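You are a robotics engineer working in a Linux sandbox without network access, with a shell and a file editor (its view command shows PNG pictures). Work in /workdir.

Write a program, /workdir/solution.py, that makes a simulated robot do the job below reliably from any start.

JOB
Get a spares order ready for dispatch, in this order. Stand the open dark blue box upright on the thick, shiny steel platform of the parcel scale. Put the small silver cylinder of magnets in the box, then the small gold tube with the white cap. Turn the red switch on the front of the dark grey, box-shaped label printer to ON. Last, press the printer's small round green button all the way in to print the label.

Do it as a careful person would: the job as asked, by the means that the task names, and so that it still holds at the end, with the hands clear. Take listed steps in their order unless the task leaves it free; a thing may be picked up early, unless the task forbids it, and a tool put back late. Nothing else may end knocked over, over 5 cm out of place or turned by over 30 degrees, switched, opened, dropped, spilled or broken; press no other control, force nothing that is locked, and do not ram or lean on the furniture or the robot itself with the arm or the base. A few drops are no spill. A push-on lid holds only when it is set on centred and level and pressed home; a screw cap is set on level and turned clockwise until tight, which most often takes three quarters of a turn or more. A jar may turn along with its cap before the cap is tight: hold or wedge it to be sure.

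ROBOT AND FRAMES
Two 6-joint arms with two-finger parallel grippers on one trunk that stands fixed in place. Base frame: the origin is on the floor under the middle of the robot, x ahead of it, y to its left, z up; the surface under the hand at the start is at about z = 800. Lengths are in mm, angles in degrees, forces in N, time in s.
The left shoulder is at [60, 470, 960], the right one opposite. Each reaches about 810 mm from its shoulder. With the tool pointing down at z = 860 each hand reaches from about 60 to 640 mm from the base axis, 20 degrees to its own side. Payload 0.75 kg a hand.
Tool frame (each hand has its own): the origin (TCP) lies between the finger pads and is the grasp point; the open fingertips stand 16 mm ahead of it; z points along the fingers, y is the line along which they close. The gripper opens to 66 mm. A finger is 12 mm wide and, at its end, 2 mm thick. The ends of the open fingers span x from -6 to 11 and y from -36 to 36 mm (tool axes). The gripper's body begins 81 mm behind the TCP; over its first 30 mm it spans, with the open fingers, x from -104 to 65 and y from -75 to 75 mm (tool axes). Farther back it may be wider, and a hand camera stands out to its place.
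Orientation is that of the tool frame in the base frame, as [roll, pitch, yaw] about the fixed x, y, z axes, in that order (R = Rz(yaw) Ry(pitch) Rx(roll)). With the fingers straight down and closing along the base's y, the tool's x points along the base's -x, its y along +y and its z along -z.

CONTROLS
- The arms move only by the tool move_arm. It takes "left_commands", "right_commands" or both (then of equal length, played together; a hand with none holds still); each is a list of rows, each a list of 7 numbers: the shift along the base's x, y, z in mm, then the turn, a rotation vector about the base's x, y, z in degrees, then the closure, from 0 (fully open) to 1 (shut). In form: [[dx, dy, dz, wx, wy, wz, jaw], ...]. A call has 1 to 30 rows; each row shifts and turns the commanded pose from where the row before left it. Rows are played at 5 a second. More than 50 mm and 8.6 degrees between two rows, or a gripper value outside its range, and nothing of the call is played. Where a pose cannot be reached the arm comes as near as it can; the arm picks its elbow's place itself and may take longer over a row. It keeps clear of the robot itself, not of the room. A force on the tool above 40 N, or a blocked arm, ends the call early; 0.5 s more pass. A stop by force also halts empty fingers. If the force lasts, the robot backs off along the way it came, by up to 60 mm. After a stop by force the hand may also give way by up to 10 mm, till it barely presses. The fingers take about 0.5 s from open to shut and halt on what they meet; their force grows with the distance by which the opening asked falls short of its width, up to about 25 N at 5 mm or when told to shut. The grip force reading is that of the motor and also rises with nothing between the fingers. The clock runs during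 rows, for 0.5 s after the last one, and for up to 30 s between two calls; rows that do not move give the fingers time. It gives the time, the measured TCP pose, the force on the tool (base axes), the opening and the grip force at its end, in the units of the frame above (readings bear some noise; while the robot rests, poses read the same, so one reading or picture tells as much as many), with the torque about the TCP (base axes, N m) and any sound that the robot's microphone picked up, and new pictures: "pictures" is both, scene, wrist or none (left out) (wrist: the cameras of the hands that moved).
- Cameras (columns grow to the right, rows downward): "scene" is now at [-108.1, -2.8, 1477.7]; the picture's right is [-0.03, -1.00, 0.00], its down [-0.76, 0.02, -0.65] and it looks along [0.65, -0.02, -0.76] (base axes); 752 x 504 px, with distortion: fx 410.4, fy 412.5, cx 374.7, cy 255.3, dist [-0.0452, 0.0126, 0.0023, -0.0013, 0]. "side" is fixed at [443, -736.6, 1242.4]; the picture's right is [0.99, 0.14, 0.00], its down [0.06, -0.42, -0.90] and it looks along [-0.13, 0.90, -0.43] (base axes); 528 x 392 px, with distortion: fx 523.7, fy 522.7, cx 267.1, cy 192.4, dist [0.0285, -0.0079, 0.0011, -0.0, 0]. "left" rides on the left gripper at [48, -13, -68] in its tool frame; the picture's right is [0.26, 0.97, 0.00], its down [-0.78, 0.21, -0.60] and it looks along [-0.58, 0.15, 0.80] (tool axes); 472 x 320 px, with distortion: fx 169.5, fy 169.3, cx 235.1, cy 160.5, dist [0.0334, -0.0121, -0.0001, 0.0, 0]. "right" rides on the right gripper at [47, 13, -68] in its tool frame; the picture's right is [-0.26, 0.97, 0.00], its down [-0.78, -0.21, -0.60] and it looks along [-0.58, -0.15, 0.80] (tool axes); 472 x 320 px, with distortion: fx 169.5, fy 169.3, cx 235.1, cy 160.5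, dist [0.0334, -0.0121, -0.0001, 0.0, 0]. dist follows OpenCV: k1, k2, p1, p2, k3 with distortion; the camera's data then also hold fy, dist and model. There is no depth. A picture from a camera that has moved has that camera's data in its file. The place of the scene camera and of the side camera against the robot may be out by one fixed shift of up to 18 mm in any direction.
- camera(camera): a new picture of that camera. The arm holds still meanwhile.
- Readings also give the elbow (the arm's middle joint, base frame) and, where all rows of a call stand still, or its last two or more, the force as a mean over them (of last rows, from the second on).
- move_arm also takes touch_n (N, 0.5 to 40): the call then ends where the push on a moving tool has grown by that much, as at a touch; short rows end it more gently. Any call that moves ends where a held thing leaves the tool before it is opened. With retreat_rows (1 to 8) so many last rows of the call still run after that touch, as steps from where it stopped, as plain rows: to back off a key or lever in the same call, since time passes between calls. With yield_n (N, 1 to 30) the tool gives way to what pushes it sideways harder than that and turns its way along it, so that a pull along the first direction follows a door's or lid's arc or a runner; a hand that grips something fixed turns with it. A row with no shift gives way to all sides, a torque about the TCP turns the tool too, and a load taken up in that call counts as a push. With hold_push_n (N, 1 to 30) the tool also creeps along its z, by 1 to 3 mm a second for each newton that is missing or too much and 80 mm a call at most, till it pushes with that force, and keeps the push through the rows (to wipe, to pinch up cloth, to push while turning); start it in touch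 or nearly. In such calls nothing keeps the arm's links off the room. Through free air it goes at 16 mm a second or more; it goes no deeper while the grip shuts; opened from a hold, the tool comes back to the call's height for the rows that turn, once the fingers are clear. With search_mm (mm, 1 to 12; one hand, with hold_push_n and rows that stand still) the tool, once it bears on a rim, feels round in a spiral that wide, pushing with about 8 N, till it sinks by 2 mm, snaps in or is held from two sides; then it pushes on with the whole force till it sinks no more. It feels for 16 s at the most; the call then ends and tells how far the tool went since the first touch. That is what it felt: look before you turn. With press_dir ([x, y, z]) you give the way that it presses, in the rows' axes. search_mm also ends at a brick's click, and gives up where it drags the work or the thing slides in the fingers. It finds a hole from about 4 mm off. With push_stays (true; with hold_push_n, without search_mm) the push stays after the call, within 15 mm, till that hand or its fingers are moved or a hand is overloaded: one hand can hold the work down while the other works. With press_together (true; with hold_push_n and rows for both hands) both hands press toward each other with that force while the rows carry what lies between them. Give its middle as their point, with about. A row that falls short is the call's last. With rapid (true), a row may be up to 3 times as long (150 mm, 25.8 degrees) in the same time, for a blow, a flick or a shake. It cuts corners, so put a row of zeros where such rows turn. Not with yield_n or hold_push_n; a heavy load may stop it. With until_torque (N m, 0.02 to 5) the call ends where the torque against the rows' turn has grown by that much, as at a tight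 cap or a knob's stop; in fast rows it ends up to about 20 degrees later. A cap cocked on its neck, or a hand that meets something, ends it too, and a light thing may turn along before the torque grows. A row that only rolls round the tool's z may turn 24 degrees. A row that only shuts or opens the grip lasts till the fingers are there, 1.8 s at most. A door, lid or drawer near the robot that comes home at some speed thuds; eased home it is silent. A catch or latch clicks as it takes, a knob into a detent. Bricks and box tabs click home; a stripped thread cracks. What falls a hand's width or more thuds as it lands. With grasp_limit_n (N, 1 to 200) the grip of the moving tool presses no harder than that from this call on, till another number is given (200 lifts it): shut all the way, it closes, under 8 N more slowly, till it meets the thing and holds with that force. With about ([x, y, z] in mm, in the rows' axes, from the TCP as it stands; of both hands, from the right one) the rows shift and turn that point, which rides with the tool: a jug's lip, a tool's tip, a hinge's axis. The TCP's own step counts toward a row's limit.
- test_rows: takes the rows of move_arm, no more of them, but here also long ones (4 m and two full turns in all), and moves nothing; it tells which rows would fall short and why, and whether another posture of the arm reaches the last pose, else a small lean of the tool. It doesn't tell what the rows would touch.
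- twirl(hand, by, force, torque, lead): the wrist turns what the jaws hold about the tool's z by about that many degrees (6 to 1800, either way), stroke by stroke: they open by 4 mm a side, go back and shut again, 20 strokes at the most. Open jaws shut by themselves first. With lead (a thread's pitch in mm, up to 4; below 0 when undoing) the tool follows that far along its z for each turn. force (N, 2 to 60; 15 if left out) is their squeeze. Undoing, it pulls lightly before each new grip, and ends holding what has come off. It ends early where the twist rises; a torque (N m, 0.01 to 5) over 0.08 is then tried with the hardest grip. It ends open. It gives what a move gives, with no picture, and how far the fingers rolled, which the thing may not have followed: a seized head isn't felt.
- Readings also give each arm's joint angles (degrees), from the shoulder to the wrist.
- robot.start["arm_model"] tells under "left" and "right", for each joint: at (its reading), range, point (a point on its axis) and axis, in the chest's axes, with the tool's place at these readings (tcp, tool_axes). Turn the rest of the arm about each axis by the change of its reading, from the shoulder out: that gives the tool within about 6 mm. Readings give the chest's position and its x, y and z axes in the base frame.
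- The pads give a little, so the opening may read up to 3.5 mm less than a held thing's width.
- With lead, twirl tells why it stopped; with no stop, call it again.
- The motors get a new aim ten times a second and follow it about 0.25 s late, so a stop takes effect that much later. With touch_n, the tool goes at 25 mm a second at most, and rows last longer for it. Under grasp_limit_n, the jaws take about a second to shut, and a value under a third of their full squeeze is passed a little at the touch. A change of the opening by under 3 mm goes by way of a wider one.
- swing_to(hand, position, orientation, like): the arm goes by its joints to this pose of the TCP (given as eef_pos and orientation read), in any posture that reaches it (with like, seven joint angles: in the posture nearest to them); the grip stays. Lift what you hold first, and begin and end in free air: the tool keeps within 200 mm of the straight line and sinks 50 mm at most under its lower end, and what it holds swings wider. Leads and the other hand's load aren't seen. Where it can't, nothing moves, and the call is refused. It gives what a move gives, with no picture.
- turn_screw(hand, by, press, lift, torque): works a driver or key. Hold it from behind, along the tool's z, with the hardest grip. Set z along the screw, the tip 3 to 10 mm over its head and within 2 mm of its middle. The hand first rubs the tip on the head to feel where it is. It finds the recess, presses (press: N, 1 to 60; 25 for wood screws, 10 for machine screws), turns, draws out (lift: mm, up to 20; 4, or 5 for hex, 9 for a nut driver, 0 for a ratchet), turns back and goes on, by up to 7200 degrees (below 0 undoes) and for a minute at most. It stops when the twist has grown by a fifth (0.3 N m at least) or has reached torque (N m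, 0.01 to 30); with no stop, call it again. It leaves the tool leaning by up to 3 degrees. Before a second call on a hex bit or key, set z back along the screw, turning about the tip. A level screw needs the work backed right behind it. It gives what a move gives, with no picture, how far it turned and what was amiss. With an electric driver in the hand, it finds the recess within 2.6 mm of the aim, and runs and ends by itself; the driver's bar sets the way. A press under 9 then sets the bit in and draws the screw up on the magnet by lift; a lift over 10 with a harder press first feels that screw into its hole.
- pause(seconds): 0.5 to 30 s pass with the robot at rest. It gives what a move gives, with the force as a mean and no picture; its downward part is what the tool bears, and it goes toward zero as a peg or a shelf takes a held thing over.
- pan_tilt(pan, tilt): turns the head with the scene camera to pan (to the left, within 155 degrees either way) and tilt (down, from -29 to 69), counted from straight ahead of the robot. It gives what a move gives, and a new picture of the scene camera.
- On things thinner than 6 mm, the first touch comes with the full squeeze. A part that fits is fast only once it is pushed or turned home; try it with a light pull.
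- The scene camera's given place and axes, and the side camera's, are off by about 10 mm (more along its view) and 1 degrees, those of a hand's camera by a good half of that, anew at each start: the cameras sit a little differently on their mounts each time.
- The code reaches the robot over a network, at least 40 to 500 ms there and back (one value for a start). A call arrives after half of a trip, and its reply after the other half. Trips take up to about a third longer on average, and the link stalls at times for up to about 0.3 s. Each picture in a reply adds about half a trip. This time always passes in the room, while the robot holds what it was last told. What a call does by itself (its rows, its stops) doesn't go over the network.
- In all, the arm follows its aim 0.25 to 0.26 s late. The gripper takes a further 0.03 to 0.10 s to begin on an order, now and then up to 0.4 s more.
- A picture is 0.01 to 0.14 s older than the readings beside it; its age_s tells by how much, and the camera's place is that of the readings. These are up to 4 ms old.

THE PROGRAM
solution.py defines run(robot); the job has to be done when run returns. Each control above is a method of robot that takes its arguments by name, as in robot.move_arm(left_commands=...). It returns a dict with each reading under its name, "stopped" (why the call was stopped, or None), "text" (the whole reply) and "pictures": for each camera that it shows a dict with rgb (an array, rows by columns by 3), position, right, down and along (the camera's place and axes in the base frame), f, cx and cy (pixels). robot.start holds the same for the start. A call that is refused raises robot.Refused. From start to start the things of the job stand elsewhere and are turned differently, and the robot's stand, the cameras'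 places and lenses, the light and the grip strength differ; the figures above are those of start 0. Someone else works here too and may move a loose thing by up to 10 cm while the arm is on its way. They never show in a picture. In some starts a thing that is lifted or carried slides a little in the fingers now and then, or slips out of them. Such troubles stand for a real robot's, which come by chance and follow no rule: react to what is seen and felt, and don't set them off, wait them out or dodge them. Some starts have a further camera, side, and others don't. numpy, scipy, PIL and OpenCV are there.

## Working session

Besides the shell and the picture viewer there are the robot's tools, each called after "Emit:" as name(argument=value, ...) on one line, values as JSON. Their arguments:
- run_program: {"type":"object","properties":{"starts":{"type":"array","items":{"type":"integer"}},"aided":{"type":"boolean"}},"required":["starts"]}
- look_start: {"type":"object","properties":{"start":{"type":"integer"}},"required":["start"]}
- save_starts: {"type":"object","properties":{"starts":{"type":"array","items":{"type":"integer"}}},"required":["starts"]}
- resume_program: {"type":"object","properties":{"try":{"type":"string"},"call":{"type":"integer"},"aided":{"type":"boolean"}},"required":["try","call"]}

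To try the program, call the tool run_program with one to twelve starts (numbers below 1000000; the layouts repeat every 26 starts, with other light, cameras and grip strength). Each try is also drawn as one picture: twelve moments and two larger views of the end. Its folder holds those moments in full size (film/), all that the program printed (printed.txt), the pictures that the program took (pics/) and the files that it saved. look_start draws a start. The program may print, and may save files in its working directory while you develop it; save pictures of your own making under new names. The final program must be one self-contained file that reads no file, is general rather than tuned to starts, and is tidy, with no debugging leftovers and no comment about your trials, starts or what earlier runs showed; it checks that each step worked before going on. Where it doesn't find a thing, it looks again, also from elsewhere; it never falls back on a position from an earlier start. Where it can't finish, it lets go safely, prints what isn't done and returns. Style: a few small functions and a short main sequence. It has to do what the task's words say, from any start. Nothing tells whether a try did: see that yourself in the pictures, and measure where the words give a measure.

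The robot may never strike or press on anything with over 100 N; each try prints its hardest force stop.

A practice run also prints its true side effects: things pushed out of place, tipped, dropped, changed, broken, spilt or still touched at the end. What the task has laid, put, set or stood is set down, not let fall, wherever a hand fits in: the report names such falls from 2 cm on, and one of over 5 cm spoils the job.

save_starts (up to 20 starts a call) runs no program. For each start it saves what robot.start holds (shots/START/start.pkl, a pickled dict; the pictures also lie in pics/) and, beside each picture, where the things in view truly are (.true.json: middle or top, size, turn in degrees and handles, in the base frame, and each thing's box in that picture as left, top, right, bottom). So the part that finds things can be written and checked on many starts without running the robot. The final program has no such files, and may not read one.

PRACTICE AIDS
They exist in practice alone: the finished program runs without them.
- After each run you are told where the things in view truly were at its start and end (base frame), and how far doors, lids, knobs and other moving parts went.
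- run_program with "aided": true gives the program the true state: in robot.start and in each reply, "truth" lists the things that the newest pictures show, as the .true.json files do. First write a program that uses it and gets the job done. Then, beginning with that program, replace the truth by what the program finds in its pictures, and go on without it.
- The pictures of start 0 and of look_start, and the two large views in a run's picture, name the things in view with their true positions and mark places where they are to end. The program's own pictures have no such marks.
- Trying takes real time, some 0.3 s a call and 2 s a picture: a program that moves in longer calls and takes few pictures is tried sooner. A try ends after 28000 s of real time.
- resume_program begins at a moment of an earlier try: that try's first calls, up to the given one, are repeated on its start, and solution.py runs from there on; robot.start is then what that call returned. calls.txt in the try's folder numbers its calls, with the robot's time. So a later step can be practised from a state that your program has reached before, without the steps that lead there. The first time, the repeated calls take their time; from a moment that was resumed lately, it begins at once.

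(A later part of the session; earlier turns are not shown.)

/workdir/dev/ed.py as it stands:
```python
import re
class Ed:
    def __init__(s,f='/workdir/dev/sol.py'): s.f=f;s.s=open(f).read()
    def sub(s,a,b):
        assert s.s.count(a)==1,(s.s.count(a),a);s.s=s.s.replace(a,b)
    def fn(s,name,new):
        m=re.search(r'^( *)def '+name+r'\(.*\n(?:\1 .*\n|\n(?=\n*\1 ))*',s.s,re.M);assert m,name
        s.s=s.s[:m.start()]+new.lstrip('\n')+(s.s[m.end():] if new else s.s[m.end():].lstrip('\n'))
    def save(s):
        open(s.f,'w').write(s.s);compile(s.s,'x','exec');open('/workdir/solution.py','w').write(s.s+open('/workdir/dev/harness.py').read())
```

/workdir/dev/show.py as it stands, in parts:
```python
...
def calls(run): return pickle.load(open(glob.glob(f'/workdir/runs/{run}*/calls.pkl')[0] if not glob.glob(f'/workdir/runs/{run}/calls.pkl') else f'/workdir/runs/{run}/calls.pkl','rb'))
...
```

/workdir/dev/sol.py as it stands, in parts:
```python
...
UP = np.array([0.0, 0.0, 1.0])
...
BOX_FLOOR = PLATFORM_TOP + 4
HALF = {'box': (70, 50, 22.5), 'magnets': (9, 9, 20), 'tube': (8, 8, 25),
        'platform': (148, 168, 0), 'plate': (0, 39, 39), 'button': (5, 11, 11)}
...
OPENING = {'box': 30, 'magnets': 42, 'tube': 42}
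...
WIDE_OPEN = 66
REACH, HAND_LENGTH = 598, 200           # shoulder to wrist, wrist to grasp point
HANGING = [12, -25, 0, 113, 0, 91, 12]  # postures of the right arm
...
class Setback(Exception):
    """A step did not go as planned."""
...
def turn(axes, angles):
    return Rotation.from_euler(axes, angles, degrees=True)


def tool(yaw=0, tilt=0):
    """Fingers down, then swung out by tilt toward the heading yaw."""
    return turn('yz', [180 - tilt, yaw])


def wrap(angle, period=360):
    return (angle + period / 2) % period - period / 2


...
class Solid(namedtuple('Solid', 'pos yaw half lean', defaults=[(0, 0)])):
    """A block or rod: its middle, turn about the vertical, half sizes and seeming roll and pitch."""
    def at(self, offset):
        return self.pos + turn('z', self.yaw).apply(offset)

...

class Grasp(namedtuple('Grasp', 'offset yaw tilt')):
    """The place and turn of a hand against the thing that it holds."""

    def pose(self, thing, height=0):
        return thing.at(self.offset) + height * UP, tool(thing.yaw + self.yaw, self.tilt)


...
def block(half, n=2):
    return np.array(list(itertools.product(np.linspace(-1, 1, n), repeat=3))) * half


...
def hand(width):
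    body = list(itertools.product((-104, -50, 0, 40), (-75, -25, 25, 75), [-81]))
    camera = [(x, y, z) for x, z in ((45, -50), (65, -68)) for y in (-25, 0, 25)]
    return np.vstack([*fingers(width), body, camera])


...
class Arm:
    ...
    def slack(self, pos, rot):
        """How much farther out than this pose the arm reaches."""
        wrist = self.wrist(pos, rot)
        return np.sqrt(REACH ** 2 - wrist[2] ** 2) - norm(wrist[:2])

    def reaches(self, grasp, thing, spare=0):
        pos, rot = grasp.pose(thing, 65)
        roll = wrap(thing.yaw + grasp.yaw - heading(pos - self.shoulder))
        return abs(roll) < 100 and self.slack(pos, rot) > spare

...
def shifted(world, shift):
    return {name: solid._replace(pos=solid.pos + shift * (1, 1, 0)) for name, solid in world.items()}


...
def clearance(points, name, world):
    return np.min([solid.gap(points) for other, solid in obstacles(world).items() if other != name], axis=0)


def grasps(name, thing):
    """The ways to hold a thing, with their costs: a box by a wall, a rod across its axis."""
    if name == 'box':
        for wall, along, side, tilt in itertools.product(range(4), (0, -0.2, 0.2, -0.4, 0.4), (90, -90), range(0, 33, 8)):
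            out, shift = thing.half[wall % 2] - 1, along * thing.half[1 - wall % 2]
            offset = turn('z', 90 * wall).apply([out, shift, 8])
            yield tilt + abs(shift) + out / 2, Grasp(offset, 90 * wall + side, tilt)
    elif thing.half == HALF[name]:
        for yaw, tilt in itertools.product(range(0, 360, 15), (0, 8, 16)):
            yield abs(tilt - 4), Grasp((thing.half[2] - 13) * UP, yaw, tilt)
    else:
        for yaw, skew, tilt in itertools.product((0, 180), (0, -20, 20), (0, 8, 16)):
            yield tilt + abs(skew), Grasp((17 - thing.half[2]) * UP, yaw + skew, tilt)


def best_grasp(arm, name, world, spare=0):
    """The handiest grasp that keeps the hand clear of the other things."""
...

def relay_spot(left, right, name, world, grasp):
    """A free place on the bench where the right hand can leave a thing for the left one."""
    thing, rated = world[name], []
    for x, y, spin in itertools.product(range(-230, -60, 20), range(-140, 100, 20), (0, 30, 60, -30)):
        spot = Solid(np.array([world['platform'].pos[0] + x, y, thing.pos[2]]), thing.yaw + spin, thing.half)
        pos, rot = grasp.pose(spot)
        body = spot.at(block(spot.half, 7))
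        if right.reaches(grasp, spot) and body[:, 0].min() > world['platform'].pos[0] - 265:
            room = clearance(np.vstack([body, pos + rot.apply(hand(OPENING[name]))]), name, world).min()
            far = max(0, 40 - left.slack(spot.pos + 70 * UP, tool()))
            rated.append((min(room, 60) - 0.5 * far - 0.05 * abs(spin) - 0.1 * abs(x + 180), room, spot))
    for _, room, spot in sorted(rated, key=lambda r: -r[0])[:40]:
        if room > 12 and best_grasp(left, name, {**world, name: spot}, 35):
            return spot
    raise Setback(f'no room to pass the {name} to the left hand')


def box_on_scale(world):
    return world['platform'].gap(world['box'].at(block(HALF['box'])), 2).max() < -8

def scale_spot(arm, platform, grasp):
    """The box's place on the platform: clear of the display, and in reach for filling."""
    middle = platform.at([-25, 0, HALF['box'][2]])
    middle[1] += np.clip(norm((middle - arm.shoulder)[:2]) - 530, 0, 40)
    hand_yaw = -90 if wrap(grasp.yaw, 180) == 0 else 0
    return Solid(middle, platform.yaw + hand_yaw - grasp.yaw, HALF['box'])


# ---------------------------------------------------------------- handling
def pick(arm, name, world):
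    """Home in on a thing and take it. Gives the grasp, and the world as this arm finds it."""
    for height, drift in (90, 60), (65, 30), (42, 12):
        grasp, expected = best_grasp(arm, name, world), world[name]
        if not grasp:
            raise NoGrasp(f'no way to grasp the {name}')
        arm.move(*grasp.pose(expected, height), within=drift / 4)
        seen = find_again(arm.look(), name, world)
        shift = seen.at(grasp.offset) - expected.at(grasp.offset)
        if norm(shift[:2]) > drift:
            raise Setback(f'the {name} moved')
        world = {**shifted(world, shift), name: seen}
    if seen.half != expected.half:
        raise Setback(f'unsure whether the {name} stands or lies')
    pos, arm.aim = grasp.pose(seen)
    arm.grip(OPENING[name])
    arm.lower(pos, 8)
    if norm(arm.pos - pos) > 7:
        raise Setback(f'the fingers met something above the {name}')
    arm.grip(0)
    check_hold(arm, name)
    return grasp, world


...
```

Emit:
run_program(starts=[8,9,10,11,13,14,15,16])

```text
start 8: the program ran to its end; ended at 260 s after 182 calls; force stops 0; side effects: none; picture: runs/018_start8/film.png
truly, at the start (base frame, mm): box base middle [478.0, -47.0, 822.0], turned -32.0 degrees; parcel scale platform top [550.0, 250.0, 859.0], turned -90.0 degrees; magnet stack middle [292.0, -84.0, 820.0], turned -116.0 degrees; eyelet refill tube middle [340.0, 153.0, 825.0], turned -110.0 degrees; label printer power switch middle [587.0, -168.0, 875.0], turned to 0.0 degrees (shut 0.0, open 90.0); label printer print button middle [590.0, -290.0, 860.0], slid to -0.0 (shut 0.0, open 5.0); parcel scale pan middle [550.0, 250.0, 854.0], slid to 1.2 (shut -2.0, open 10.0); parcel scale middle [578.0, 250.0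, 1000.0], turned -90.0 degrees; parcel scale tare button middle [705.0, 150.0, 1159.0], slid to -0.0 (shut 0.0, open 5.0); label printer lid middle [705.0, -220.0, 918.0], turned to -0.0 degrees (shut 0.0, open 100.0)
truly, at the end (base frame, mm): box base middle [539.0, 250.0, 883.0], turned -88.0 degrees; parcel scale platform top [550.0, 250.0, 859.0], turned -90.0 degrees; magnet stack middle [542.0, 217.0, 883.0], turned -146.0 degrees; eyelet refill tube middle [542.0, 279.0, 888.0], turned 164.0 degrees; label printer power switch middle [587.0, -168.0, 875.0], turned to 90.0 degrees (shut 0.0, open 90.0); label printer print button middle [590.0, -290.0, 860.0], slid to -0.0 (shut 0.0, open 5.0); parcel scale pan middle [550.0, 250.0, 854.0], slid to 1.4 (shut -2.0, open 10.0); sample carton middle [430.0, 720.0, 875.0], turned -88.0 degrees; parcel scale middle [578.0, 250.0, 1000.0], turned -90.0 degrees; dispatch bench labels drawer middle [441.0, 400.0, 681.0], slid to 0.0 (shut 0.0, open 328.0); parcel scale power switch middle [702.0, 340.0, 1149.0], turned to 0.0 degrees (shut 0.0, open 90.0)
truly, parts that move: label printer power switch turns from 0 (shut) to 90 (open) degrees: 0 at the start, 0 to 90 on the way, 90 at the end; label printer print button slides from 0 (shut) to 5 (open) mm: -0 at the start, -0 to 5 on the way, -0 at the end; parcel scale pan slides from -2 (shut) to 10 (open) mm: 1.2 at the start, 1.2 to 3.6 on the way, 1.4 at the end; parcel scale tare button slides from 0 (shut) to 5 (open) mm: -0 at the start, -0 to -0 on the way, -0 at the end; label printer lid turns from 0 (shut) to 100 (open) degrees: -0 at the start, -0 to -0 on the way, -0 at the end; dispatch bench labels drawer slides from 0 (shut) to 328 (open) mm: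 0 at the start, 0 to 0 on the way, 0 at the end; parcel scale power switch turns from 0 (shut) to 90 (open) degrees: 0 at the start, 0 to 0 on the way, 0 at the end; code scanner power switch turns from 0 (shut) to 90 (open) degrees: 0 at the start, 0 to 0 on the way, 0 at the end
The order is packed and its label printed.

start 9: the program ran to its end; ended at 320 s after 222 calls; force stops 0; side effects: none; picture: runs/018_start9/film.png
truly, at the start (base frame, mm): box base middle [340.0, -12.0, 822.0], turned -153.0 degrees; parcel scale platform top [550.0, 250.0, 859.0], turned -90.0 degrees; magnet stack middle [343.0, -224.0, 820.0], turned -134.0 degrees; eyelet refill tube middle [329.0, 182.0, 825.0], turned -76.0 degrees; label printer power switch middle [587.0, -168.0, 875.0], turned to 0.0 degrees (shut 0.0, open 90.0); label printer print button middle [590.0, -290.0, 860.0], slid to -0.0 (shut 0.0, open 5.0); parcel scale pan middle [550.0, 250.0, 854.0], slid to 1.2 (shut -2.0, open 10.0); parcel scale middle [578.0, 250.0, 1000.0], turned -90.0 degrees; parcel scale tare button middle [705.0, 150.0, 1159.0], slid to -0.0 (shut 0.0, open 5.0); label printer lid middle [705.0, -220.0, 918.0], turned to -0.0 degrees (shut 0.0, open 100.0)
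truly, at the end (base frame, mm): box base middle [523.0, 251.0, 883.0], turned 88.0 degrees; parcel scale platform top [550.0, 250.0, 859.0], turned -90.0 degrees; magnet stack middle [526.0, 218.0, 883.0], turned -165.0 degrees; eyelet refill tube middle [526.0, 277.0, 888.0], turned -150.0 degrees; label printer power switch middle [587.0, -168.0, 875.0], turned to 90.0 degrees (shut 0.0, open 90.0); label printer print button middle [590.0, -290.0, 860.0], slid to -0.0 (shut 0.0, open 5.0); sample carton middle [430.0, 720.0, 875.0], turned -88.0 degrees; parcel scale pan middle [550.0, 250.0, 854.0], slid to 1.4 (shut -2.0, open 10.0); parcel scale middle [578.0, 250.0, 1000.0], turned -90.0 degrees; dispatch bench labels drawer middle [441.0, 400.0, 681.0], slid to 0.0 (shut 0.0, open 328.0); parcel scale power switch middle [702.0, 340.0, 1149.0], turned to 0.0 degrees (shut 0.0, open 90.0)
truly, parts that move: label printer power switch turns from 0 (shut) to 90 (open) degrees: 0 at the start, 0 to 90 on the way, 90 at the end; label printer print button slides from 0 (shut) to 5 (open) mm: -0 at the start, -0 to 5 on the way, -0 at the end; parcel scale pan slides from -2 (shut) to 10 (open) mm: 1.2 at the start, 1.2 to 3.2 on the way, 1.4 at the end; parcel scale tare button slides from 0 (shut) to 5 (open) mm: -0 at the start, -0 to -0 on the way, -0 at the end; label printer lid turns from 0 (shut) to 100 (open) degrees: -0 at the start, -0 to -0 on the way, -0 at the end; dispatch bench labels drawer slides from 0 (shut) to 328 (open) mm: 0 at the start, 0 to 0 on the way, 0 at the end; parcel scale power switch turns from 0 (shut) to 90 (open) degrees: 0 at the start, 0 to 0 on the way, 0 at the end; code scanner power switch turns from 0 (shut) to 90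 (open) degrees: 0 at the start, 0 to 0 on the way, 0 at the end
The order is packed and its label printed.

start 10: the program ran to its end; ended at 362 s after 222 calls; force stops 0; side effects: none; picture: runs/018_start10/film.png
truly, at the start (base frame, mm): box base middle [333.0, -16.0, 822.0], turned -79.0 degrees; parcel scale platform top [550.0, 250.0, 859.0], turned -90.0 degrees; magnet stack middle [465.0, -65.0, 820.0], turned 170.0 degrees; eyelet refill tube middle [346.0, 180.0, 825.0], turned 53.0 degrees; label printer power switch middle [587.0, -168.0, 875.0], turned to 0.0 degrees (shut 0.0, open 90.0); label printer print button middle [590.0, -290.0, 860.0], slid to -0.0 (shut 0.0, open 5.0); parcel scale pan middle [550.0, 250.0, 854.0], slid to 1.2 (shut -2.0, open 10.0); parcel scale middle [578.0, 250.0, 1000.0], turned -90.0 degrees; label printer lid middle [705.0, -220.0, 918.0], turned to -0.0 degrees (shut 0.0, open 100.0); parcel scale tare button middle [705.0, 150.0, 1159.0], slid to -0.0 (shut 0.0, open 5.0); parcel scale power switch middle [702.0, 340.0, 1149.0], turned to 0.0 degrees (shut 0.0, open 90.0)
truly, at the end (base frame, mm): box base middle [522.0, 247.0, 883.0], turned -88.0 degrees; parcel scale platform top [550.0, 250.0, 859.0], turned -90.0 degrees; magnet stack middle [522.0, 214.0, 883.0], turned 138.0 degrees; eyelet refill tube middle [522.0, 277.0, 888.0], turned -41.0 degrees; label printer power switch middle [587.0, -168.0, 875.0], turned to 90.0 degrees (shut 0.0, open 90.0); label printer print button middle [590.0, -290.0, 860.0], slid to -0.0 (shut 0.0, open 5.0); parcel scale pan middle [550.0, 250.0, 854.0], slid to 1.4 (shut -2.0, open 10.0); sample carton middle [430.0, 720.0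, 875.0], turned -88.0 degrees; parcel scale middle [578.0, 250.0, 1000.0], turned -90.0 degrees; dispatch bench labels drawer middle [441.0, 400.0, 681.0], slid to 0.0 (shut 0.0, open 328.0); parcel scale power switch middle [702.0, 340.0, 1149.0], turned to 0.0 degrees (shut 0.0, open 90.0)
truly, parts that move: label printer power switch turns from 0 (shut) to 90 (open) degrees: 0 at the start, 0 to 90 on the way, 90 at the end; label printer print button slides from 0 (shut) to 5 (open) mm: -0 at the start, -0 to 5 on the way, -0 at the end; parcel scale pan slides from -2 (shut) to 10 (open) mm: 1.2 at the start, 1.2 to 3.2 on the way, 1.4 at the end; label printer lid turns from 0 (shut) to 100 (open) degrees: -0 at the start, -0 to -0 on the way, -0 at the end; parcel scale tare button slides from 0 (shut) to 5 (open) mm: -0 at the start, -0 to -0 on the way, -0 at the end; parcel scale power switch turns from 0 (shut) to 90 (open) degrees: 0 at the start, 0 to 0 on the way, 0 at the end; dispatch bench labels drawer slides from 0 (shut) to 328 (open) mm: 0 at the start, 0 to 0 on the way, 0 at the end; code scanner power switch turns from 0 (shut) to 90 (open) degrees: 0 at the start, 0 to 0 on the way, 0 at the end
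The order is packed and its label printed.

start 11: the program ran to its end; ended at 387 s after 282 calls; force stops 0; side effects: none; picture: runs/018_start11/film.png
truly, at the start (base frame, mm): box base middle [394.0, -117.0, 822.0], turned 90.0 degrees; parcel scale platform top [500.0, 200.0, 859.0], turned -90.0 degrees; magnet stack middle [308.0, -117.0, 820.0], turned 64.0 degrees; eyelet refill tube middle [254.0, 40.0, 825.0], turned 60.0 degrees; label printer power switch middle [537.0, -218.0, 875.0], turned to 0.0 degrees (shut 0.0, open 90.0); label printer print button middle [540.0, -340.0, 860.0], slid to -0.0 (shut 0.0, open 5.0); label printer lid middle [655.0, -270.0, 918.0], turned to -0.0 degrees (shut 0.0, open 100.0); parcel scale pan middle [500.0, 200.0, 854.0], slid to 1.2 (shut -2.0, open 10.0); parcel scale middle [528.0, 200.0, 1000.0], turned -90.0 degrees; parcel scale tare button middle [655.0, 100.0, 1159.0], slid to -0.0 (shut 0.0, open 5.0); code scanner power switch middle [706.0, -680.0, 1050.0], turned to 0.0 degrees (shut 0.0, open 90.0)
truly, at the end (base frame, mm): box base middle [467.0, 198.0, 883.0], turned 93.0 degrees; parcel scale platform top [500.0, 200.0, 859.0], turned -90.0 degrees; magnet stack middle [471.0, 172.0, 883.0], turned 59.0 degrees; eyelet refill tube middle [471.0, 227.0, 888.0], turned 28.0 degrees; label printer power switch middle [537.0, -218.0, 875.0], turned to 90.0 degrees (shut 0.0, open 90.0); label printer print button middle [540.0, -340.0, 860.0], slid to -0.0 (shut 0.0, open 5.0); sample carton middle [380.0, 670.0, 875.0], turned -88.0 degrees; parcel scale pan middle [500.0, 200.0, 854.0], slid to 1.4 (shut -2.0, open 10.0); parcel scale middle [528.0, 200.0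, 1000.0], turned -90.0 degrees; parcel scale power switch middle [652.0, 290.0, 1149.0], turned to 0.0 degrees (shut 0.0, open 90.0); dispatch bench labels drawer middle [391.0, 350.0, 681.0], slid to 0.0 (shut 0.0, open 328.0); label printer lid middle [655.0, -270.0, 918.0], turned to -0.0 degrees (shut 0.0, open 100.0)
truly, parts that move: label printer power switch turns from 0 (shut) to 90 (open) degrees: 0 at the start, 0 to 90 on the way, 90 at the end; label printer print button slides from 0 (shut) to 5 (open) mm: -0 at the start, -0 to 5 on the way, -0 at the end; label printer lid turns from 0 (shut) to 100 (open) degrees: -0 at the start, -0 to -0 on the way, -0 at the end; parcel scale pan slides from -2 (shut) to 10 (open) mm: 1.2 at the start, 1.2 to 3.5 on the way, 1.4 at the end; parcel scale tare button slides from 0 (shut) to 5 (open) mm: -0 at the start, -0 to -0 on the way, -0 at the end; code scanner power switch turns from 0 (shut) to 90 (open) degrees: 0 at the start, 0 to 0 on the way, 0 at the end; parcel scale power switch turns from 0 (shut) to 90 (open) degrees: 0 at the start, 0 to 0 on the way, 0 at the end; dispatch bench labels drawer slides from 0 (shut) to 328 (open) mm: 0 at the start, 0 to 0 on the way, 0 at the end
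Setback: the box moved
The order is packed and its label printed.

start 13: the program ran to its end; ended at 284 s after 237 calls; force stops 0; side effects: none; picture: runs/018_start13/film.png
truly, at the start (base frame, mm): box base middle [420.0, -24.0, 822.0], turned -46.0 degrees; parcel scale platform top [550.0, 250.0, 859.0], turned -90.0 degrees; magnet stack middle [383.0, -273.0, 820.0], turned 38.0 degrees; eyelet refill tube middle [286.0, 95.0, 825.0], turned 57.0 degrees; label printer power switch middle [587.0, -168.0, 875.0], turned to 0.0 degrees (shut 0.0, open 90.0); label printer print button middle [590.0, -290.0, 860.0], slid to -0.0 (shut 0.0, open 5.0); parcel scale pan middle [550.0, 250.0, 854.0], slid to 1.2 (shut -2.0, open 10.0); parcel scale middle [578.0, 250.0, 1000.0], turned -90.0 degrees; parcel scale tare button middle [705.0, 150.0, 1159.0], slid to -0.0 (shut 0.0, open 5.0)
truly, at the end (base frame, mm): box base middle [521.0, 256.0, 883.0], turned -85.0 degrees; parcel scale platform top [550.0, 250.0, 859.0], turned -90.0 degrees; magnet stack middle [522.0, 226.0, 883.0], turned 73.0 degrees; eyelet refill tube middle [521.0, 288.0, 888.0], turned 26.0 degrees; label printer power switch middle [587.0, -168.0, 875.0], turned to 89.9 degrees (shut 0.0, open 90.0); label printer print button middle [590.0, -290.0, 860.0], slid to -0.0 (shut 0.0, open 5.0); parcel scale pan middle [550.0, 250.0, 854.0], slid to 1.4 (shut -2.0, open 10.0); sample carton middle [430.0, 720.0, 875.0], turned -88.0 degrees; parcel scale middle [578.0, 250.0, 1000.0], turned -90.0 degrees; dispatch bench labels drawer middle [441.0, 400.0, 681.0], slid to 0.0 (shut 0.0, open 328.0); parcel scale power switch middle [702.0, 340.0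, 1149.0], turned to 0.0 degrees (shut 0.0, open 90.0)
truly, parts that move: label printer power switch turns from 0 (shut) to 90 (open) degrees: 0 at the start, 0 to 90 on the way, 89.9 at the end; label printer print button slides from 0 (shut) to 5 (open) mm: -0 at the start, -0 to 5 on the way, -0 at the end; parcel scale pan slides from -2 (shut) to 10 (open) mm: 1.2 at the start, 1.2 to 3 on the way, 1.4 at the end; parcel scale tare button slides from 0 (shut) to 5 (open) mm: -0 at the start, -0 to -0 on the way, -0 at the end; dispatch bench labels drawer slides from 0 (shut) to 328 (open) mm: 0 at the start, 0 to 0 on the way, 0 at the end; parcel scale power switch turns from 0 (shut) to 90 (open) degrees: 0 at the start, 0 to 0 on the way, 0 at the end; label printer lid turns from 0 (shut) to 100 (open) degrees: -0 at the start, -0 to -0 on the way, -0 at the end; code scanner power switch turns from 0 (shut) to 90 (open) degrees: 0 at the start, 0 to 0 on the way, 0 at the end
The order is packed and its label printed.

start 14: the program ran to its end; ended at 421 s after 285 calls; force stops 7, the hardest at 40 N; side effects: none; picture: runs/018_start14/film.png
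truly, at the start (base frame, mm): box base middle [366.0, -74.0, 822.0], turned 83.0 degrees; parcel scale platform top [500.0, 200.0, 859.0], turned -90.0 degrees; magnet stack middle [256.0, -146.0, 820.0], turned 10.0 degrees; eyelet refill tube middle [297.0, 44.0, 825.0], turned 159.0 degrees; label printer power switch middle [537.0, -218.0, 875.0], turned to 0.0 degrees (shut 0.0, open 90.0); label printer print button middle [540.0, -340.0, 860.0], slid to -0.0 (shut 0.0, open 5.0); parcel scale pan middle [500.0, 200.0, 854.0], slid to 1.2 (shut -2.0, open 10.0); parcel scale middle [528.0, 200.0, 1000.0], turned -90.0 degrees; parcel scale tare button middle [655.0, 100.0, 1159.0], slid to -0.0 (shut 0.0, open 5.0); parcel scale power switch middle [652.0, 290.0, 1149.0], turned to 0.0 degrees (shut 0.0, open 90.0); label printer lid middle [655.0, -270.0, 918.0], turned to -0.0 degrees (shut 0.0, open 100.0)
truly, at the end (base frame, mm): box base middle [473.0, 206.0, 883.0], turned 93.0 degrees; parcel scale platform top [500.0, 200.0, 859.0], turned -90.0 degrees; magnet stack middle [475.0, 176.0, 883.0], turned 13.0 degrees; eyelet refill tube middle [475.0, 237.0, 888.0], turned 72.0 degrees; label printer power switch middle [537.0, -218.0, 875.0], turned to 90.0 degrees (shut 0.0, open 90.0); label printer print button middle [540.0, -340.0, 860.0], slid to -0.0 (shut 0.0, open 5.0); sample carton middle [380.0, 670.0, 875.0], turned -88.0 degrees; parcel scale pan middle [500.0, 200.0, 854.0], slid to 1.4 (shut -2.0, open 10.0); parcel scale middle [528.0, 200.0, 1000.0], turned -90.0 degrees; dispatch bench labels drawer middle [391.0, 350.0, 681.0], slid to 0.0 (shut 0.0, open 328.0); parcel scale power switch middle [652.0, 290.0, 1149.0],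 turned to 0.0 degrees (shut 0.0, open 90.0); label printer lid middle [655.0, -270.0, 918.0], turned to -0.0 degrees (shut 0.0, open 100.0)
truly, parts that move: label printer power switch turns from 0 (shut) to 90 (open) degrees: 0 at the start, 0 to 90 on the way, 90 at the end; label printer print button slides from 0 (shut) to 5 (open) mm: -0 at the start, -0 to 5 on the way, -0 at the end; parcel scale pan slides from -2 (shut) to 10 (open) mm: 1.2 at the start, 1.2 to 3.2 on the way, 1.4 at the end; parcel scale tare button slides from 0 (shut) to 5 (open) mm: -0 at the start, -0 to -0 on the way, -0 at the end; parcel scale power switch turns from 0 (shut) to 90 (open) degrees: 0 at the start, 0 to 0 on the way, 0 at the end; label printer lid turns from 0 (shut) to 100 (open) degrees: -0 at the start, -0 to -0 on the way, -0 at the end; dispatch bench labels drawer slides from 0 (shut) to 328 (open) mm: 0 at the start, 0 to 0 on the way, 0 at the end; code scanner power switch turns from 0 (shut) to 90 (open) degrees: 0 at the start, 0 to 0 on the way, 0 at the end
Setback: stopped in row 1 (left hand): the force on the tool passed its limit at 40 N (the readings are from after the stop); the commanded pose is now the measured one
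Setback: stopped in row 2 (left hand): the force on the tool passed its limit at 40 N (the readings are from after the stop); the commanded pose is now the measured one
Setback: stopped in row 1 (left hand): the force on the tool passed its limit at 40 N (the readings are from after the stop); the commanded pose is now the measured one
The order is packed and its label printed.

start 15: the program ran to its end; ended at 372 s after 267 calls; force stops 0; side effects: none; picture: runs/018_start15/film.png
truly, at the start (base frame, mm): box base middle [442.0, -117.0, 822.0], turned 28.0 degrees; parcel scale platform top [500.0, 200.0, 859.0], turned -90.0 degrees; magnet stack middle [245.0, -152.0, 820.0], turned 148.0 degrees; eyelet refill tube middle [304.0, 109.0, 825.0], turned -2.0 degrees; label printer power switch middle [537.0, -218.0, 875.0], turned to 0.0 degrees (shut 0.0, open 90.0); label printer print button middle [540.0, -340.0, 860.0], slid to -0.0 (shut 0.0, open 5.0); parcel scale pan middle [500.0, 200.0, 854.0], slid to 1.2 (shut -2.0, open 10.0); parcel scale middle [528.0, 200.0, 1000.0], turned -90.0 degrees; parcel scale tare button middle [655.0, 100.0, 1159.0], slid to -0.0 (shut 0.0, open 5.0); parcel scale power switch middle [652.0, 290.0, 1149.0], turned to 0.0 degrees (shut 0.0, open 90.0); label printer lid middle [655.0, -270.0, 918.0], turned to -0.0 degrees (shut 0.0, open 100.0)
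truly, at the end (base frame, mm): box base middle [473.0, 201.0, 883.0], turned 92.0 degrees; parcel scale platform top [500.0, 200.0, 859.0], turned -90.0 degrees; magnet stack middle [477.0, 167.0, 883.0], turned 89.0 degrees; eyelet refill tube middle [473.0, 227.0, 888.0], turned -91.0 degrees; label printer power switch middle [537.0, -218.0, 875.0], turned to 90.0 degrees (shut 0.0, open 90.0); label printer print button middle [540.0, -340.0, 860.0], slid to -0.0 (shut 0.0, open 5.0); sample carton middle [380.0, 670.0, 875.0], turned -88.0 degrees; parcel scale pan middle [500.0, 200.0, 854.0], slid to 1.4 (shut -2.0, open 10.0); parcel scale middle [528.0, 200.0, 1000.0], turned -90.0 degrees; parcel scale power switch middle [652.0, 290.0, 1149.0], turned to 0.0 degrees (shut 0.0, open 90.0); dispatch bench labels drawer middle [391.0, 350.0, 681.0], slid to 0.0 (shut 0.0, open 328.0); label printer lid middle [655.0, -270.0, 918.0], turned to -0.0 degrees (shut 0.0, open 100.0)
truly, parts that move: label printer power switch turns from 0 (shut) to 90 (open) degrees: 0 at the start, 0 to 90 on the way, 90 at the end; label printer print button slides from 0 (shut) to 5 (open) mm: -0 at the start, -0 to 5 on the way, -0 at the end; parcel scale pan slides from -2 (shut) to 10 (open) mm: 1.2 at the start, 1.2 to 3 on the way, 1.4 at the end; parcel scale tare button slides from 0 (shut) to 5 (open) mm: -0 at the start, -0 to -0 on the way, -0 at the end; parcel scale power switch turns from 0 (shut) to 90 (open) degrees: 0 at the start, 0 to 0 on the way, 0 at the end; label printer lid turns from 0 (shut) to 100 (open) degrees: -0 at the start, -0 to -0 on the way, -0 at the end; dispatch bench labels drawer slides from 0 (shut) to 328 (open) mm: 0 at the start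, 0 to 0 on the way, 0 at the end; code scanner power switch turns from 0 (shut) to 90 (open) degrees: 0 at the start, 0 to 0 on the way, 0 at the end
The order is packed and its label printed.

start 16: the program ran to its end; ended at 327 s after 223 calls; force stops 0; side effects: none; picture: runs/018_start16/film.png
truly, at the start (base frame, mm): box base middle [394.0, -111.0, 822.0], turned -172.0 degrees; parcel scale platform top [550.0, 200.0, 859.0], turned -90.0 degrees; magnet stack middle [309.0, -235.0, 820.0], turned -86.0 degrees; eyelet refill tube middle [315.0, 101.0, 825.0], turned 44.0 degrees; label printer power switch middle [587.0, -218.0, 875.0], turned to 0.0 degrees (shut 0.0, open 90.0); label printer print button middle [590.0, -340.0, 860.0], slid to -0.0 (shut 0.0, open 5.0); parcel scale pan middle [550.0, 200.0, 854.0], slid to 1.2 (shut -2.0, open 10.0); parcel scale middle [578.0, 200.0, 1000.0], turned -90.0 degrees; label printer lid middle [705.0, -270.0, 918.0], turned to -0.0 degrees (shut 0.0, open 100.0); parcel scale tare button middle [705.0, 100.0, 1159.0], slid to -0.0 (shut 0.0, open 5.0)
truly, at the end (base frame, mm): box base middle [524.0, 218.0, 883.0], turned 91.0 degrees; parcel scale platform top [550.0, 200.0, 859.0], turned -90.0 degrees; magnet stack middle [520.0, 184.0, 883.0], turned -118.0 degrees; eyelet refill tube middle [523.0, 244.0, 888.0], turned -1.0 degrees; label printer power switch middle [587.0, -218.0, 875.0], turned to 90.0 degrees (shut 0.0, open 90.0); label printer print button middle [590.0, -340.0, 860.0], slid to -0.0 (shut 0.0, open 5.0); sample carton middle [430.0, 670.0, 875.0], turned -88.0 degrees; parcel scale pan middle [550.0, 200.0, 854.0], slid to 1.4 (shut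 -2.0, open 10.0); dispatch bench labels drawer middle [441.0, 350.0, 681.0], slid to 0.0 (shut 0.0, open 328.0); parcel scale middle [578.0, 200.0, 1000.0], turned -90.0 degrees; parcel scale power switch middle [702.0, 290.0, 1149.0], turned to 0.0 degrees (shut 0.0, open 90.0)
truly, parts that move: label printer power switch turns from 0 (shut) to 90 (open) degrees: 0 at the start, 0 to 90 on the way, 90 at the end; label printer print button slides from 0 (shut) to 5 (open) mm: -0 at the start, -0 to 5 on the way, -0 at the end; parcel scale pan slides from -2 (shut) to 10 (open) mm: 1.2 at the start, 1.2 to 3.3 on the way, 1.4 at the end; label printer lid turns from 0 (shut) to 100 (open) degrees: -0 at the start, -0 to -0 on the way, -0 at the end; parcel scale tare button slides from 0 (shut) to 5 (open) mm: -0 at the start, -0 to -0 on the way, -0 at the end; dispatch bench labels drawer slides from 0 (shut) to 328 (open) mm: 0 at the start, 0 to 0 on the way, 0 at the end; parcel scale power switch turns from 0 (shut) to 90 (open) degrees: 0 at the start, 0 to 0 on the way, 0 at the end; code scanner power switch turns from 0 (shut) to 90 (open) degrees: 0 at the start, 0 to 0 on the way, 0 at the end
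The order is packed and its label printed.
```

```bash
cd /workdir/dev; grep -v " fit \|camera_shift\| play .*False\|move RAISED\|grip RAISED" ../runs/018_start14/out.txt | grep -B4 -A1 "play RAISED" | sed "s/{'within': inf} -> False//; s/(the readings are.*//; s/ (70, 50, 22.5)//" | cut -c1-170 | head -60; python - <<'E'
from show import *
for d in sorted(glob.glob('../runs/01[38]_*')):
    L=calls(d.split('/')[-1]);o=[]
    for s in 'left','right':
        F=[(np.linalg.norm(r[s+'_force']),n,np.int32(r[s+'_eef_pos']),r[s+'_joint angles'][3]) for n,f,k,r in L];m=max(F,key=lambda x:x[0]);o.append(f'{m[0]:.0f}N@{m[1]}{m[2]} elbow {m[3]}')
    print(d[8:],*o)
E
```

```text
[19] move left [320.7 -72.8 835.1] {'within': inf} -> None | [320.4 -73.3 841.3] F[ 4.9 -8.7  6.4] w30.0
[20] move left [320.7 -72.8 833.3] {'within': inf} -> None | [319.3 -71.3 829.8] F[-14.5  30.6  -0.1] w30.0
[21] grip left 0  -> None | [318.8 -71.5 829.6] F[-15.4  28.    0.8] w1.9
[21] scale_spot left S([501.6 199.6 859. ] -0 (148, 168, 0)) G([ 0. 49.  8.] 180 8)  -> S([476.6 199.6 881.5] -270) | [318.8 -71.5 829.6] F[-15.4  28.    0.8] w1.9
[23] play RAISED stopped in row 1 (left hand): the force on the tool passed its limit at 40 N 
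[24] move left [319.  -71.5 905.6] {'within': inf} -> None | [318.3 -70.5 894.5] F[ 15.1 -29.3   2.8] w1.9
[25] move left [319.  -71.5 888.5] {'within': inf} -> None | [318.8 -71.4 886.4] F[ 16.3 -32.4   1.3] w1.9
[26] play RAISED stopped in row 1 (left hand): the force on the tool passed its limit at 40 N 
[27] move left [317.5 -69.8 870. ] {'within': inf} -> None | [317.5 -69.5 866.4] F[ 11.1 -21.9   1.9] w1.9
--
[37] move left [317.5 -69.8 823.5] {'within': inf} -> None | [317.7 -71.2 829.2] F[ 2.4 -8.8 12.6] w1.9
[38] move left [317.5 -69.8 823.2] {'within': inf} -> None | [318.2 -72.3 828.9] F[  9.8 -17.9  18.9] w1.9
[39] grip left 21.90  -> None | [318.5 -72.6 829.2] F[-2.1  3.8 -1.3] w21.8
[41] move left [318.5 -72.6 899.2] R[179.6   8.7  80.8] {'step': 12} -> None | [320.  -73.3 897.3] F[  6.5 -11.   -4.3] w21.8
[42] play RAISED stopped in row 1 (left hand): the force on the tool passed its limit at 40 N 
[44] move left [320.3 -74.1 970.7] R[179.5   8.7  80.7] {'step': 12} -> None | [322.2 -74.9 972. ] F[ 2.5 -3.7 -6.6] w66.0
--
[52] find_again  box  -> S([371.1 -80.2 822.5] 81) 
[52] best_grasp left box  -> G([ 0. 49.  8.] 180 8) | [323.5 -73.6 892.5] F[-14.9  31.5  -4.3] w66.0
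[56] move left [322.8 -72.3 872.5] R[-180.     8.    80.7] {'within': 3.0} -> None | [322.  -71.3 870.7] F[  7.9 -14.6  -4.2] w66.0
[57] find_again  box  -> S([370.3 -81.2 823.1] 81) 
[58] play RAISED stopped in row 2 (left hand): the force on the tool passed its limit at 40 N 
[60] move left [322.7 -73.1 944.2] R[179.9   8.3  80.8] {'step': 12} -> None | [323.7 -74.4 944.9] F[ 2.6 -5.3 -6.5] w30.0
[61] grip left 66  -> None | [324.2 -74.9 949.3] F[ 18.2 -34.    5.5] w66.0
[62] play RAISED stopped in row 1 (left hand): the force on the tool passed its limit at 40 N 
[62] survey RAISED stopped in row 1 (left hand): the force on the tool passed its limit at 40 N 
[63] play RAISED stopped in row 4 (left hand): the force on the tool passed its limit at 40 N 
[65] play RAISED stopped in row 3 (left hand): the force on the tool passed its limit at 40 N 
[67] move left [ 326.1  -77.3 1094.4] R[171.6  18.5  78.9] {'step': 12} -> None | [ 327.8  -78.5 1094.9] F[  7.2 -11.9  -0.7] w66.0
013_start0 31N@130[ 333    2 1008] elbow 32.5 25N@79[329   0 895] elbow 56.3
013_start1 36N@29[472  -3 903] elbow 29.8 30N@165[567 -96 889] elbow 82.0
013_start22 37N@85[314 -64 906] elbow 30.5 30N@38[465 -40 902] elbow 43.3
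013_start3 35N@31[384   4 925] elbow 36.7 25N@76[336   0 894] elbow 55.0
013_start6 37N@119[266 -52 967] elbow 29.4 20N@74[257 -40 895] elbow 82.9
013_start7 34N@51[327 -71 897] elbow 39.1 24N@24[387 -60 905] elbow 64.2
018_start10 30N@111[522 215 964] elbow 53.0 32N@65[396 -33 902] elbow 51.9
018_start11 37N@160[270 -77 957] elbow 32.3 26N@252[ 519 -210  881] elbow 114.4
018_start13 38N@122[340  -4 965] elbow 38.5 26N@69[333   0 891] elbow 56.8
018_start14 40N@46[321 -76 976] elbow 30.3 22N@255[ 519 -213  881] elbow 115.2
018_start15 28N@51[289 -66 917] elbow 44.5 23N@9[426 -77 919] elbow 56.8
018_start16 31N@9[364 -65 912] elbow 35.4 22N@70[320 -18 894] elbow 65.9
018_start8 38N@68[294 -88 969] elbow 29.0 21N@155[ 569 -172  880] elbow 98.9
018_start9 35N@27[569 250 903] elbow 44.0 27N@66[322   0 895] elbow 58.3
```

```bash
cd /workdir/dev; python - <<'E'
import json,glob,pickle,numpy as np
for s in range(26):
    f=glob.glob(f'../shots/{s}/pics/*scene.true.json')[0];T={t['name']:t for t in json.load(open(f))['things']}
    print(s,[int(x) for x in T['parcel scale platform']['top'][:2]] if 'parcel scale platform' in T else None,end='; ')
print(pickle.load(open('../shots/0/start.pkl','rb'))['arm_model']['left']['point'])
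from show import *
R=[]
for d in sorted(glob.glob('../runs/01[38]_*')):
    for n,f,k,r in calls(d.split('/')[-1]): R.append((r['left_joint angles'][3],np.linalg.norm(r['left_force'])))
R=np.array(R)
for a in range(25,70,5): m=(R[:,0]>=a)&(R[:,0]<a+5);print(a,m.sum(),np.percentile(R[m,1],[90,100]))
E
```

```text
0 [550, 250]; 1 [550, 300]; 2 [500, 250]; 3 [550, 250]; 4 [500, 200]; 5 [550, 200]; 6 [500, 250]; 7 [550, 200]; 8 [550, 250]; 9 [550, 250]; 10 [550, 250]; 11 [500, 200]; 12 [600, 250]; 13 [550, 250]; 14 [500, 200]; 15 [500, 200]; 16 [550, 200]; 17 [500, 250]; 18 [550, 250]; 19 [550, 300]; 20 [500, 250]; 21 [550, 250]; 22 [550, 200]; 23 [550, 200]; 24 [550, 250]; 25 [500, 300]; [[60.0, 470.0, -48.1], [60.0, 470.0, 0.0], [60.0, 470.0, 0.0], [176.4, 307.4, 231.5], [291.8, 146.1, 256.9], [349.5, 65.5, 269.7], [348.7, 66.4, 164.9]]
25 37 [36.4 39. ]
30 51 [35.6 39.6]
35 98 [33.8 38.4]
40 151 [31.2 35. ]
45 140 [29.1 34.7]
50 188 [27.6 32.5]
55 216 [25.2 30.3]
60 226 [23.8 27.9]
65 183 [22.2 25.6]
```

```bash
cd /workdir/dev; cat > e8.py <<'E'
from ed import *
e=Ed()
e.sub("REACH, HAND_LENGTH = 598, 200           # shoulder to wrist, wrist to grasp point","REACH = 576                             # shoulder to wrist; a straighter arm reads false forces\nHAND_LENGTH = 200                       # wrist to grasp point")
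e.fn('scale_spot','''
def scale_spot(arm, platform, grasp):
    """The box's place on the platform: clear of the display, and in reach for filling."""
    middle = platform.at([-25, 0, HALF['box'][2]])
    middle += np.clip(norm((middle - arm.shoulder)[:2]) - 510, 0, 45) * np.array([-0.3, 1, 0])
    spots = [Solid(middle, platform.yaw + hand_yaw - grasp.yaw, HALF['box']) for hand_yaw in (-90, 0)]
    return max(spots, key=lambda spot: min(0, arm.slack(*grasp.pose(spot))) + abs(wrap(spot.yaw, 180)) / 9)
''')
e.save()
E
python e8.py; cat > t19.py <<'E'
import json,glob,pickle,sys
from sol import *
from multiprocessing import Pool
np.set_printoptions(precision=0,suppress=True)
def arm(s):
    a=Arm.__new__(Arm);a.shoulder=np.array([60,s*470,960.]);a.rot=tool();return a
Lf,Rt=arm(1),arm(-1)
def layout(s):
    T={t['name']:t for t in json.load(open(glob.glob(f'../shots/{s}/pics/*scene.true.json')[0]))['things']};c=np.array(T['parcel scale platform']['top'])
    w={'platform':Solid(c,0,HALF['platform']),'plate':Solid(c+[50,-418,16],0,HALF['plate'])}
    for k,n in ('box','box base'),('magnets','magnet stack'),('tube','eyelet refill tube'):
        for f in glob.glob(f'../shots/{s}/pics/*.true.json'):
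            for t in json.load(open(f))['things']:
                if t['name']==n: w[k]=Solid(np.array(t['centre']),t['yaw']*(k=='box'),HALF[k])
    return w
def plan(name,w,rng):
    def pk(a,w):
        d=(w[name].pos-a.shoulder)*(1,1,0);w=shifted(w,d/norm(d)*rng.uniform(-5,25))
        return best_grasp(a,name,w),w
    sc=lambda w:shifted(w,np.array([rng.uniform(-30,10),rng.uniform(-15,20),0]))
    s=sc(w)
    if best_grasp(Lf,name,s,35) or not best_grasp(Rt,name,s,20):
        g,_=pk(Lf,w)
        if g and best_grasp(Lf,name,s): return f'L{g.tilt}'
    g,w2=pk(Rt,w)
    if not g: return 'NOGRASP'
    try: spot=relay_spot(Lf,Rt,name,w2,g)
    except Setback: return 'NOSPOT'
    w=shifted({**w2,name:spot},w['platform'].pos-w2['platform'].pos)
    g2,_=pk(Lf,w)
    return f'R{g.tilt}L{g2.tilt}' if g2 else 'NOGRASP2'
def one(a):
    s,k=a;w=layout(s);rng=np.random.default_rng(s*100+k);out=[]
    for name in 'box','magnets','tube':
        if name not in w: continue
        if k:
            while 1:
                t=w[name];t=t._replace(pos=t.pos+turn('z',rng.uniform(0,360)).apply([rng.uniform(40,100),0,0]))
                if name!='box' and k%2==0: r,_,l=t.half;t=Solid(np.append(t.pos[:2],800+r),rng.uniform(0,180),(l,r,r))
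                b=t.at(block(t.half,7))
                if clearance(b,name,w).min()>10 and b[:,0].min()>w['platform'].pos[0]-290:break
            w[name]=t
        r=plan(name,w,rng);out.append((s,k,name,r,w[name].pos[:2],round(w[name].yaw),w['platform'].pos[:2]))
        if name=='box': w['box']=Solid(w['platform'].at([-30,10,23]),90,HALF['box'])
        else: del w[name]
    return out
if __name__=='__main__':
    R=sum(Pool(2).map(one,[(s,k) for s in range(26) for k in range(9)]),[])
    from collections import Counter
    print(Counter((r[2][0],r[3]) for r in R if r[1]==0));print(len(R),sum('NO' in r[3] for r in R))
    for r in R:
        if 'NO' in r[3]: print(*r)
E
time OMP_NUM_THREADS=1 python t19.py
```

```text
Counter({('t', 'L0'): 18, ('m', 'R0L0'): 15, ('b', 'L24'): 6, ('b', 'L32'): 6, ('m', 'R0L8'): 5, ('t', 'L16'): 4, ('t', 'L8'): 4, ('b', 'L16'): 3, ('b', 'R0L24'): 3, ('b', 'L0'): 3, ('b', 'L8'): 2, ('b', 'R0L16'): 2, ('m', 'L8'): 1, ('m', 'R8L0'): 1, ('m', 'R0L16'): 1, ('m', 'R16L0'): 1, ('b', 'R0L32'): 1, ('m', 'R16L8'): 1, ('m', 'L0'): 1})
702 15
1 2 magnets NOGRASP [427.  11.] 20 [550. 300.]
5 4 magnets NOSPOT [ 372. -414.] 136 [550. 200.]
10 2 magnets NOGRASP [531.  -3.] 72 [550. 250.]
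11 7 box NOSPOT [ 386. -187.] 90 [500. 200.]
11 8 tube NOGRASP [310. 103.] 66 [500. 200.]
12 4 magnets NOGRASP [ 537. -193.] 88 [600. 250.]
12 6 magnets NOSPOT [ 407. -221.] 165 [600. 250.]
12 7 magnets NOSPOT [ 419. -200.] 0 [600. 250.]
17 2 tube NOGRASP [304. 173.] 64 [500. 250.]
19 6 magnets NOGRASP [537. -19.] 116 [550. 300.]
19 8 magnets NOGRASP [520. -57.] 117 [550. 300.]
21 3 box NOGRASP [553. -42.] 116 [550. 250.]
22 5 magnets NOGRASP [ 566. -193.] 0 [550. 200.]
22 6 magnets NOGRASP [540. -89.] 116 [550. 200.]
23 8 tube NOGRASP [366. 141.] 104 [550. 200.]
real	0m24.672s
user	0m46.776s
sys	0m0.063s
```

```bash
cd /workdir/dev; cat > e9.py <<'E'
from ed import *
e=Ed()
e.fn('tool','''
def tool(yaw=0, tilt=0, bank=0):
    """Fingers down, then swung sideways by bank and out by tilt toward the heading yaw."""
    return turn('xyz', [bank, 180 - tilt, yaw])
''')
e.sub("namedtuple('Grasp', 'offset yaw tilt')","namedtuple('Grasp', 'offset yaw tilt bank', defaults=[0])")
e.sub("tool(thing.yaw + self.yaw, self.tilt)","tool(thing.yaw + self.yaw, self.tilt, self.bank)")
e.sub("""        for yaw, skew, tilt in itertools.product((0, 180), (0, -20, 20), (0, 8, 16)):
            yield tilt + abs(skew), Grasp((17 - thing.half[2]) * UP, yaw + skew, tilt)""","""        for yaw, skew, tilt, bank in itertools.product((0, 180), (0, -20, 20), (0, 8, 16, 24), (0, -18, 18)):
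            yield tilt + abs(skew) + abs(bank), Grasp((17 - thing.half[2]) * UP, yaw + skew, tilt, bank)""")
e.sub("    return grasp, world\n","    return grasp._replace(bank=0), world\n")
e.fn('relay_spot','''
def relay_spot(left, right, name, world, grasp):
    """A free place on the bench where the right hand can leave a thing for the left one."""
    thing, scale_x, rated = world[name], world['platform'].pos[0], []
    for x, y, spin in itertools.product(range(-250, -60, 20), range(-140, 100, 20), range(-60, 91, 30)):
        spot = Solid(np.array([scale_x + x, y, thing.pos[2]]), thing.yaw + spin, thing.half)
        pos, rot = grasp.pose(spot)
        body = spot.at(block(spot.half, 7))
        if right.reaches(grasp, spot, -10) and body[:, 0].min() > scale_x - 270:
            room = clearance(np.vstack([body, pos + rot.apply(hand(OPENING[name]))]), name, world).min()
            far = max(0, 40 - left.slack(spot.pos + 70 * UP, tool()))
            if room > 12:
                rated.append((min(room, 60) - 0.5 * far - 0.05 * abs(spin) - 0.1 * abs(x + 180), spot))
    if not rated:
        raise Setback(f'no room to pass the {name} to the left hand')
    spots = [spot for _, spot in sorted(rated, key=lambda pair: -pair[0])[:60]]
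    return next((spot for spot in spots if best_grasp(left, name, {**world, name: spot}, 35)), spots[0])
''')
e.save()
E
python e9.py; time OMP_NUM_THREADS=1 python t19.py
```

```text
Counter({('m', 'R0L0'): 20, ('t', 'L0'): 18, ('b', 'L24'): 6, ('b', 'L32'): 6, ('t', 'L16'): 4, ('t', 'L8'): 4, ('b', 'L16'): 3, ('b', 'R0L32'): 3, ('b', 'L0'): 3, ('b', 'L8'): 2, ('b', 'R0L8'): 2, ('m', 'L8'): 1, ('b', 'R0L24'): 1, ('m', 'R8L0'): 1, ('m', 'R0L8'): 1, ('m', 'R16L0'): 1, ('m', 'R16L8'): 1, ('m', 'L0'): 1})
702 7
10 2 magnets NOGRASP [531.  -3.] 72 [550. 250.]
10 6 tube NOGRASP [369.  91.] 89 [550. 250.]
12 4 magnets NOGRASP [ 537. -193.] 88 [600. 250.]
19 6 magnets NOGRASP [537. -19.] 116 [550. 300.]
21 3 box NOGRASP [553. -42.] 116 [550. 250.]
22 5 magnets NOGRASP [ 566. -193.] 0 [550. 200.]
23 8 tube NOGRASP [366. 141.] 104 [550. 200.]
real	0m36.026s
user	1m8.710s
sys	0m0.080s
```

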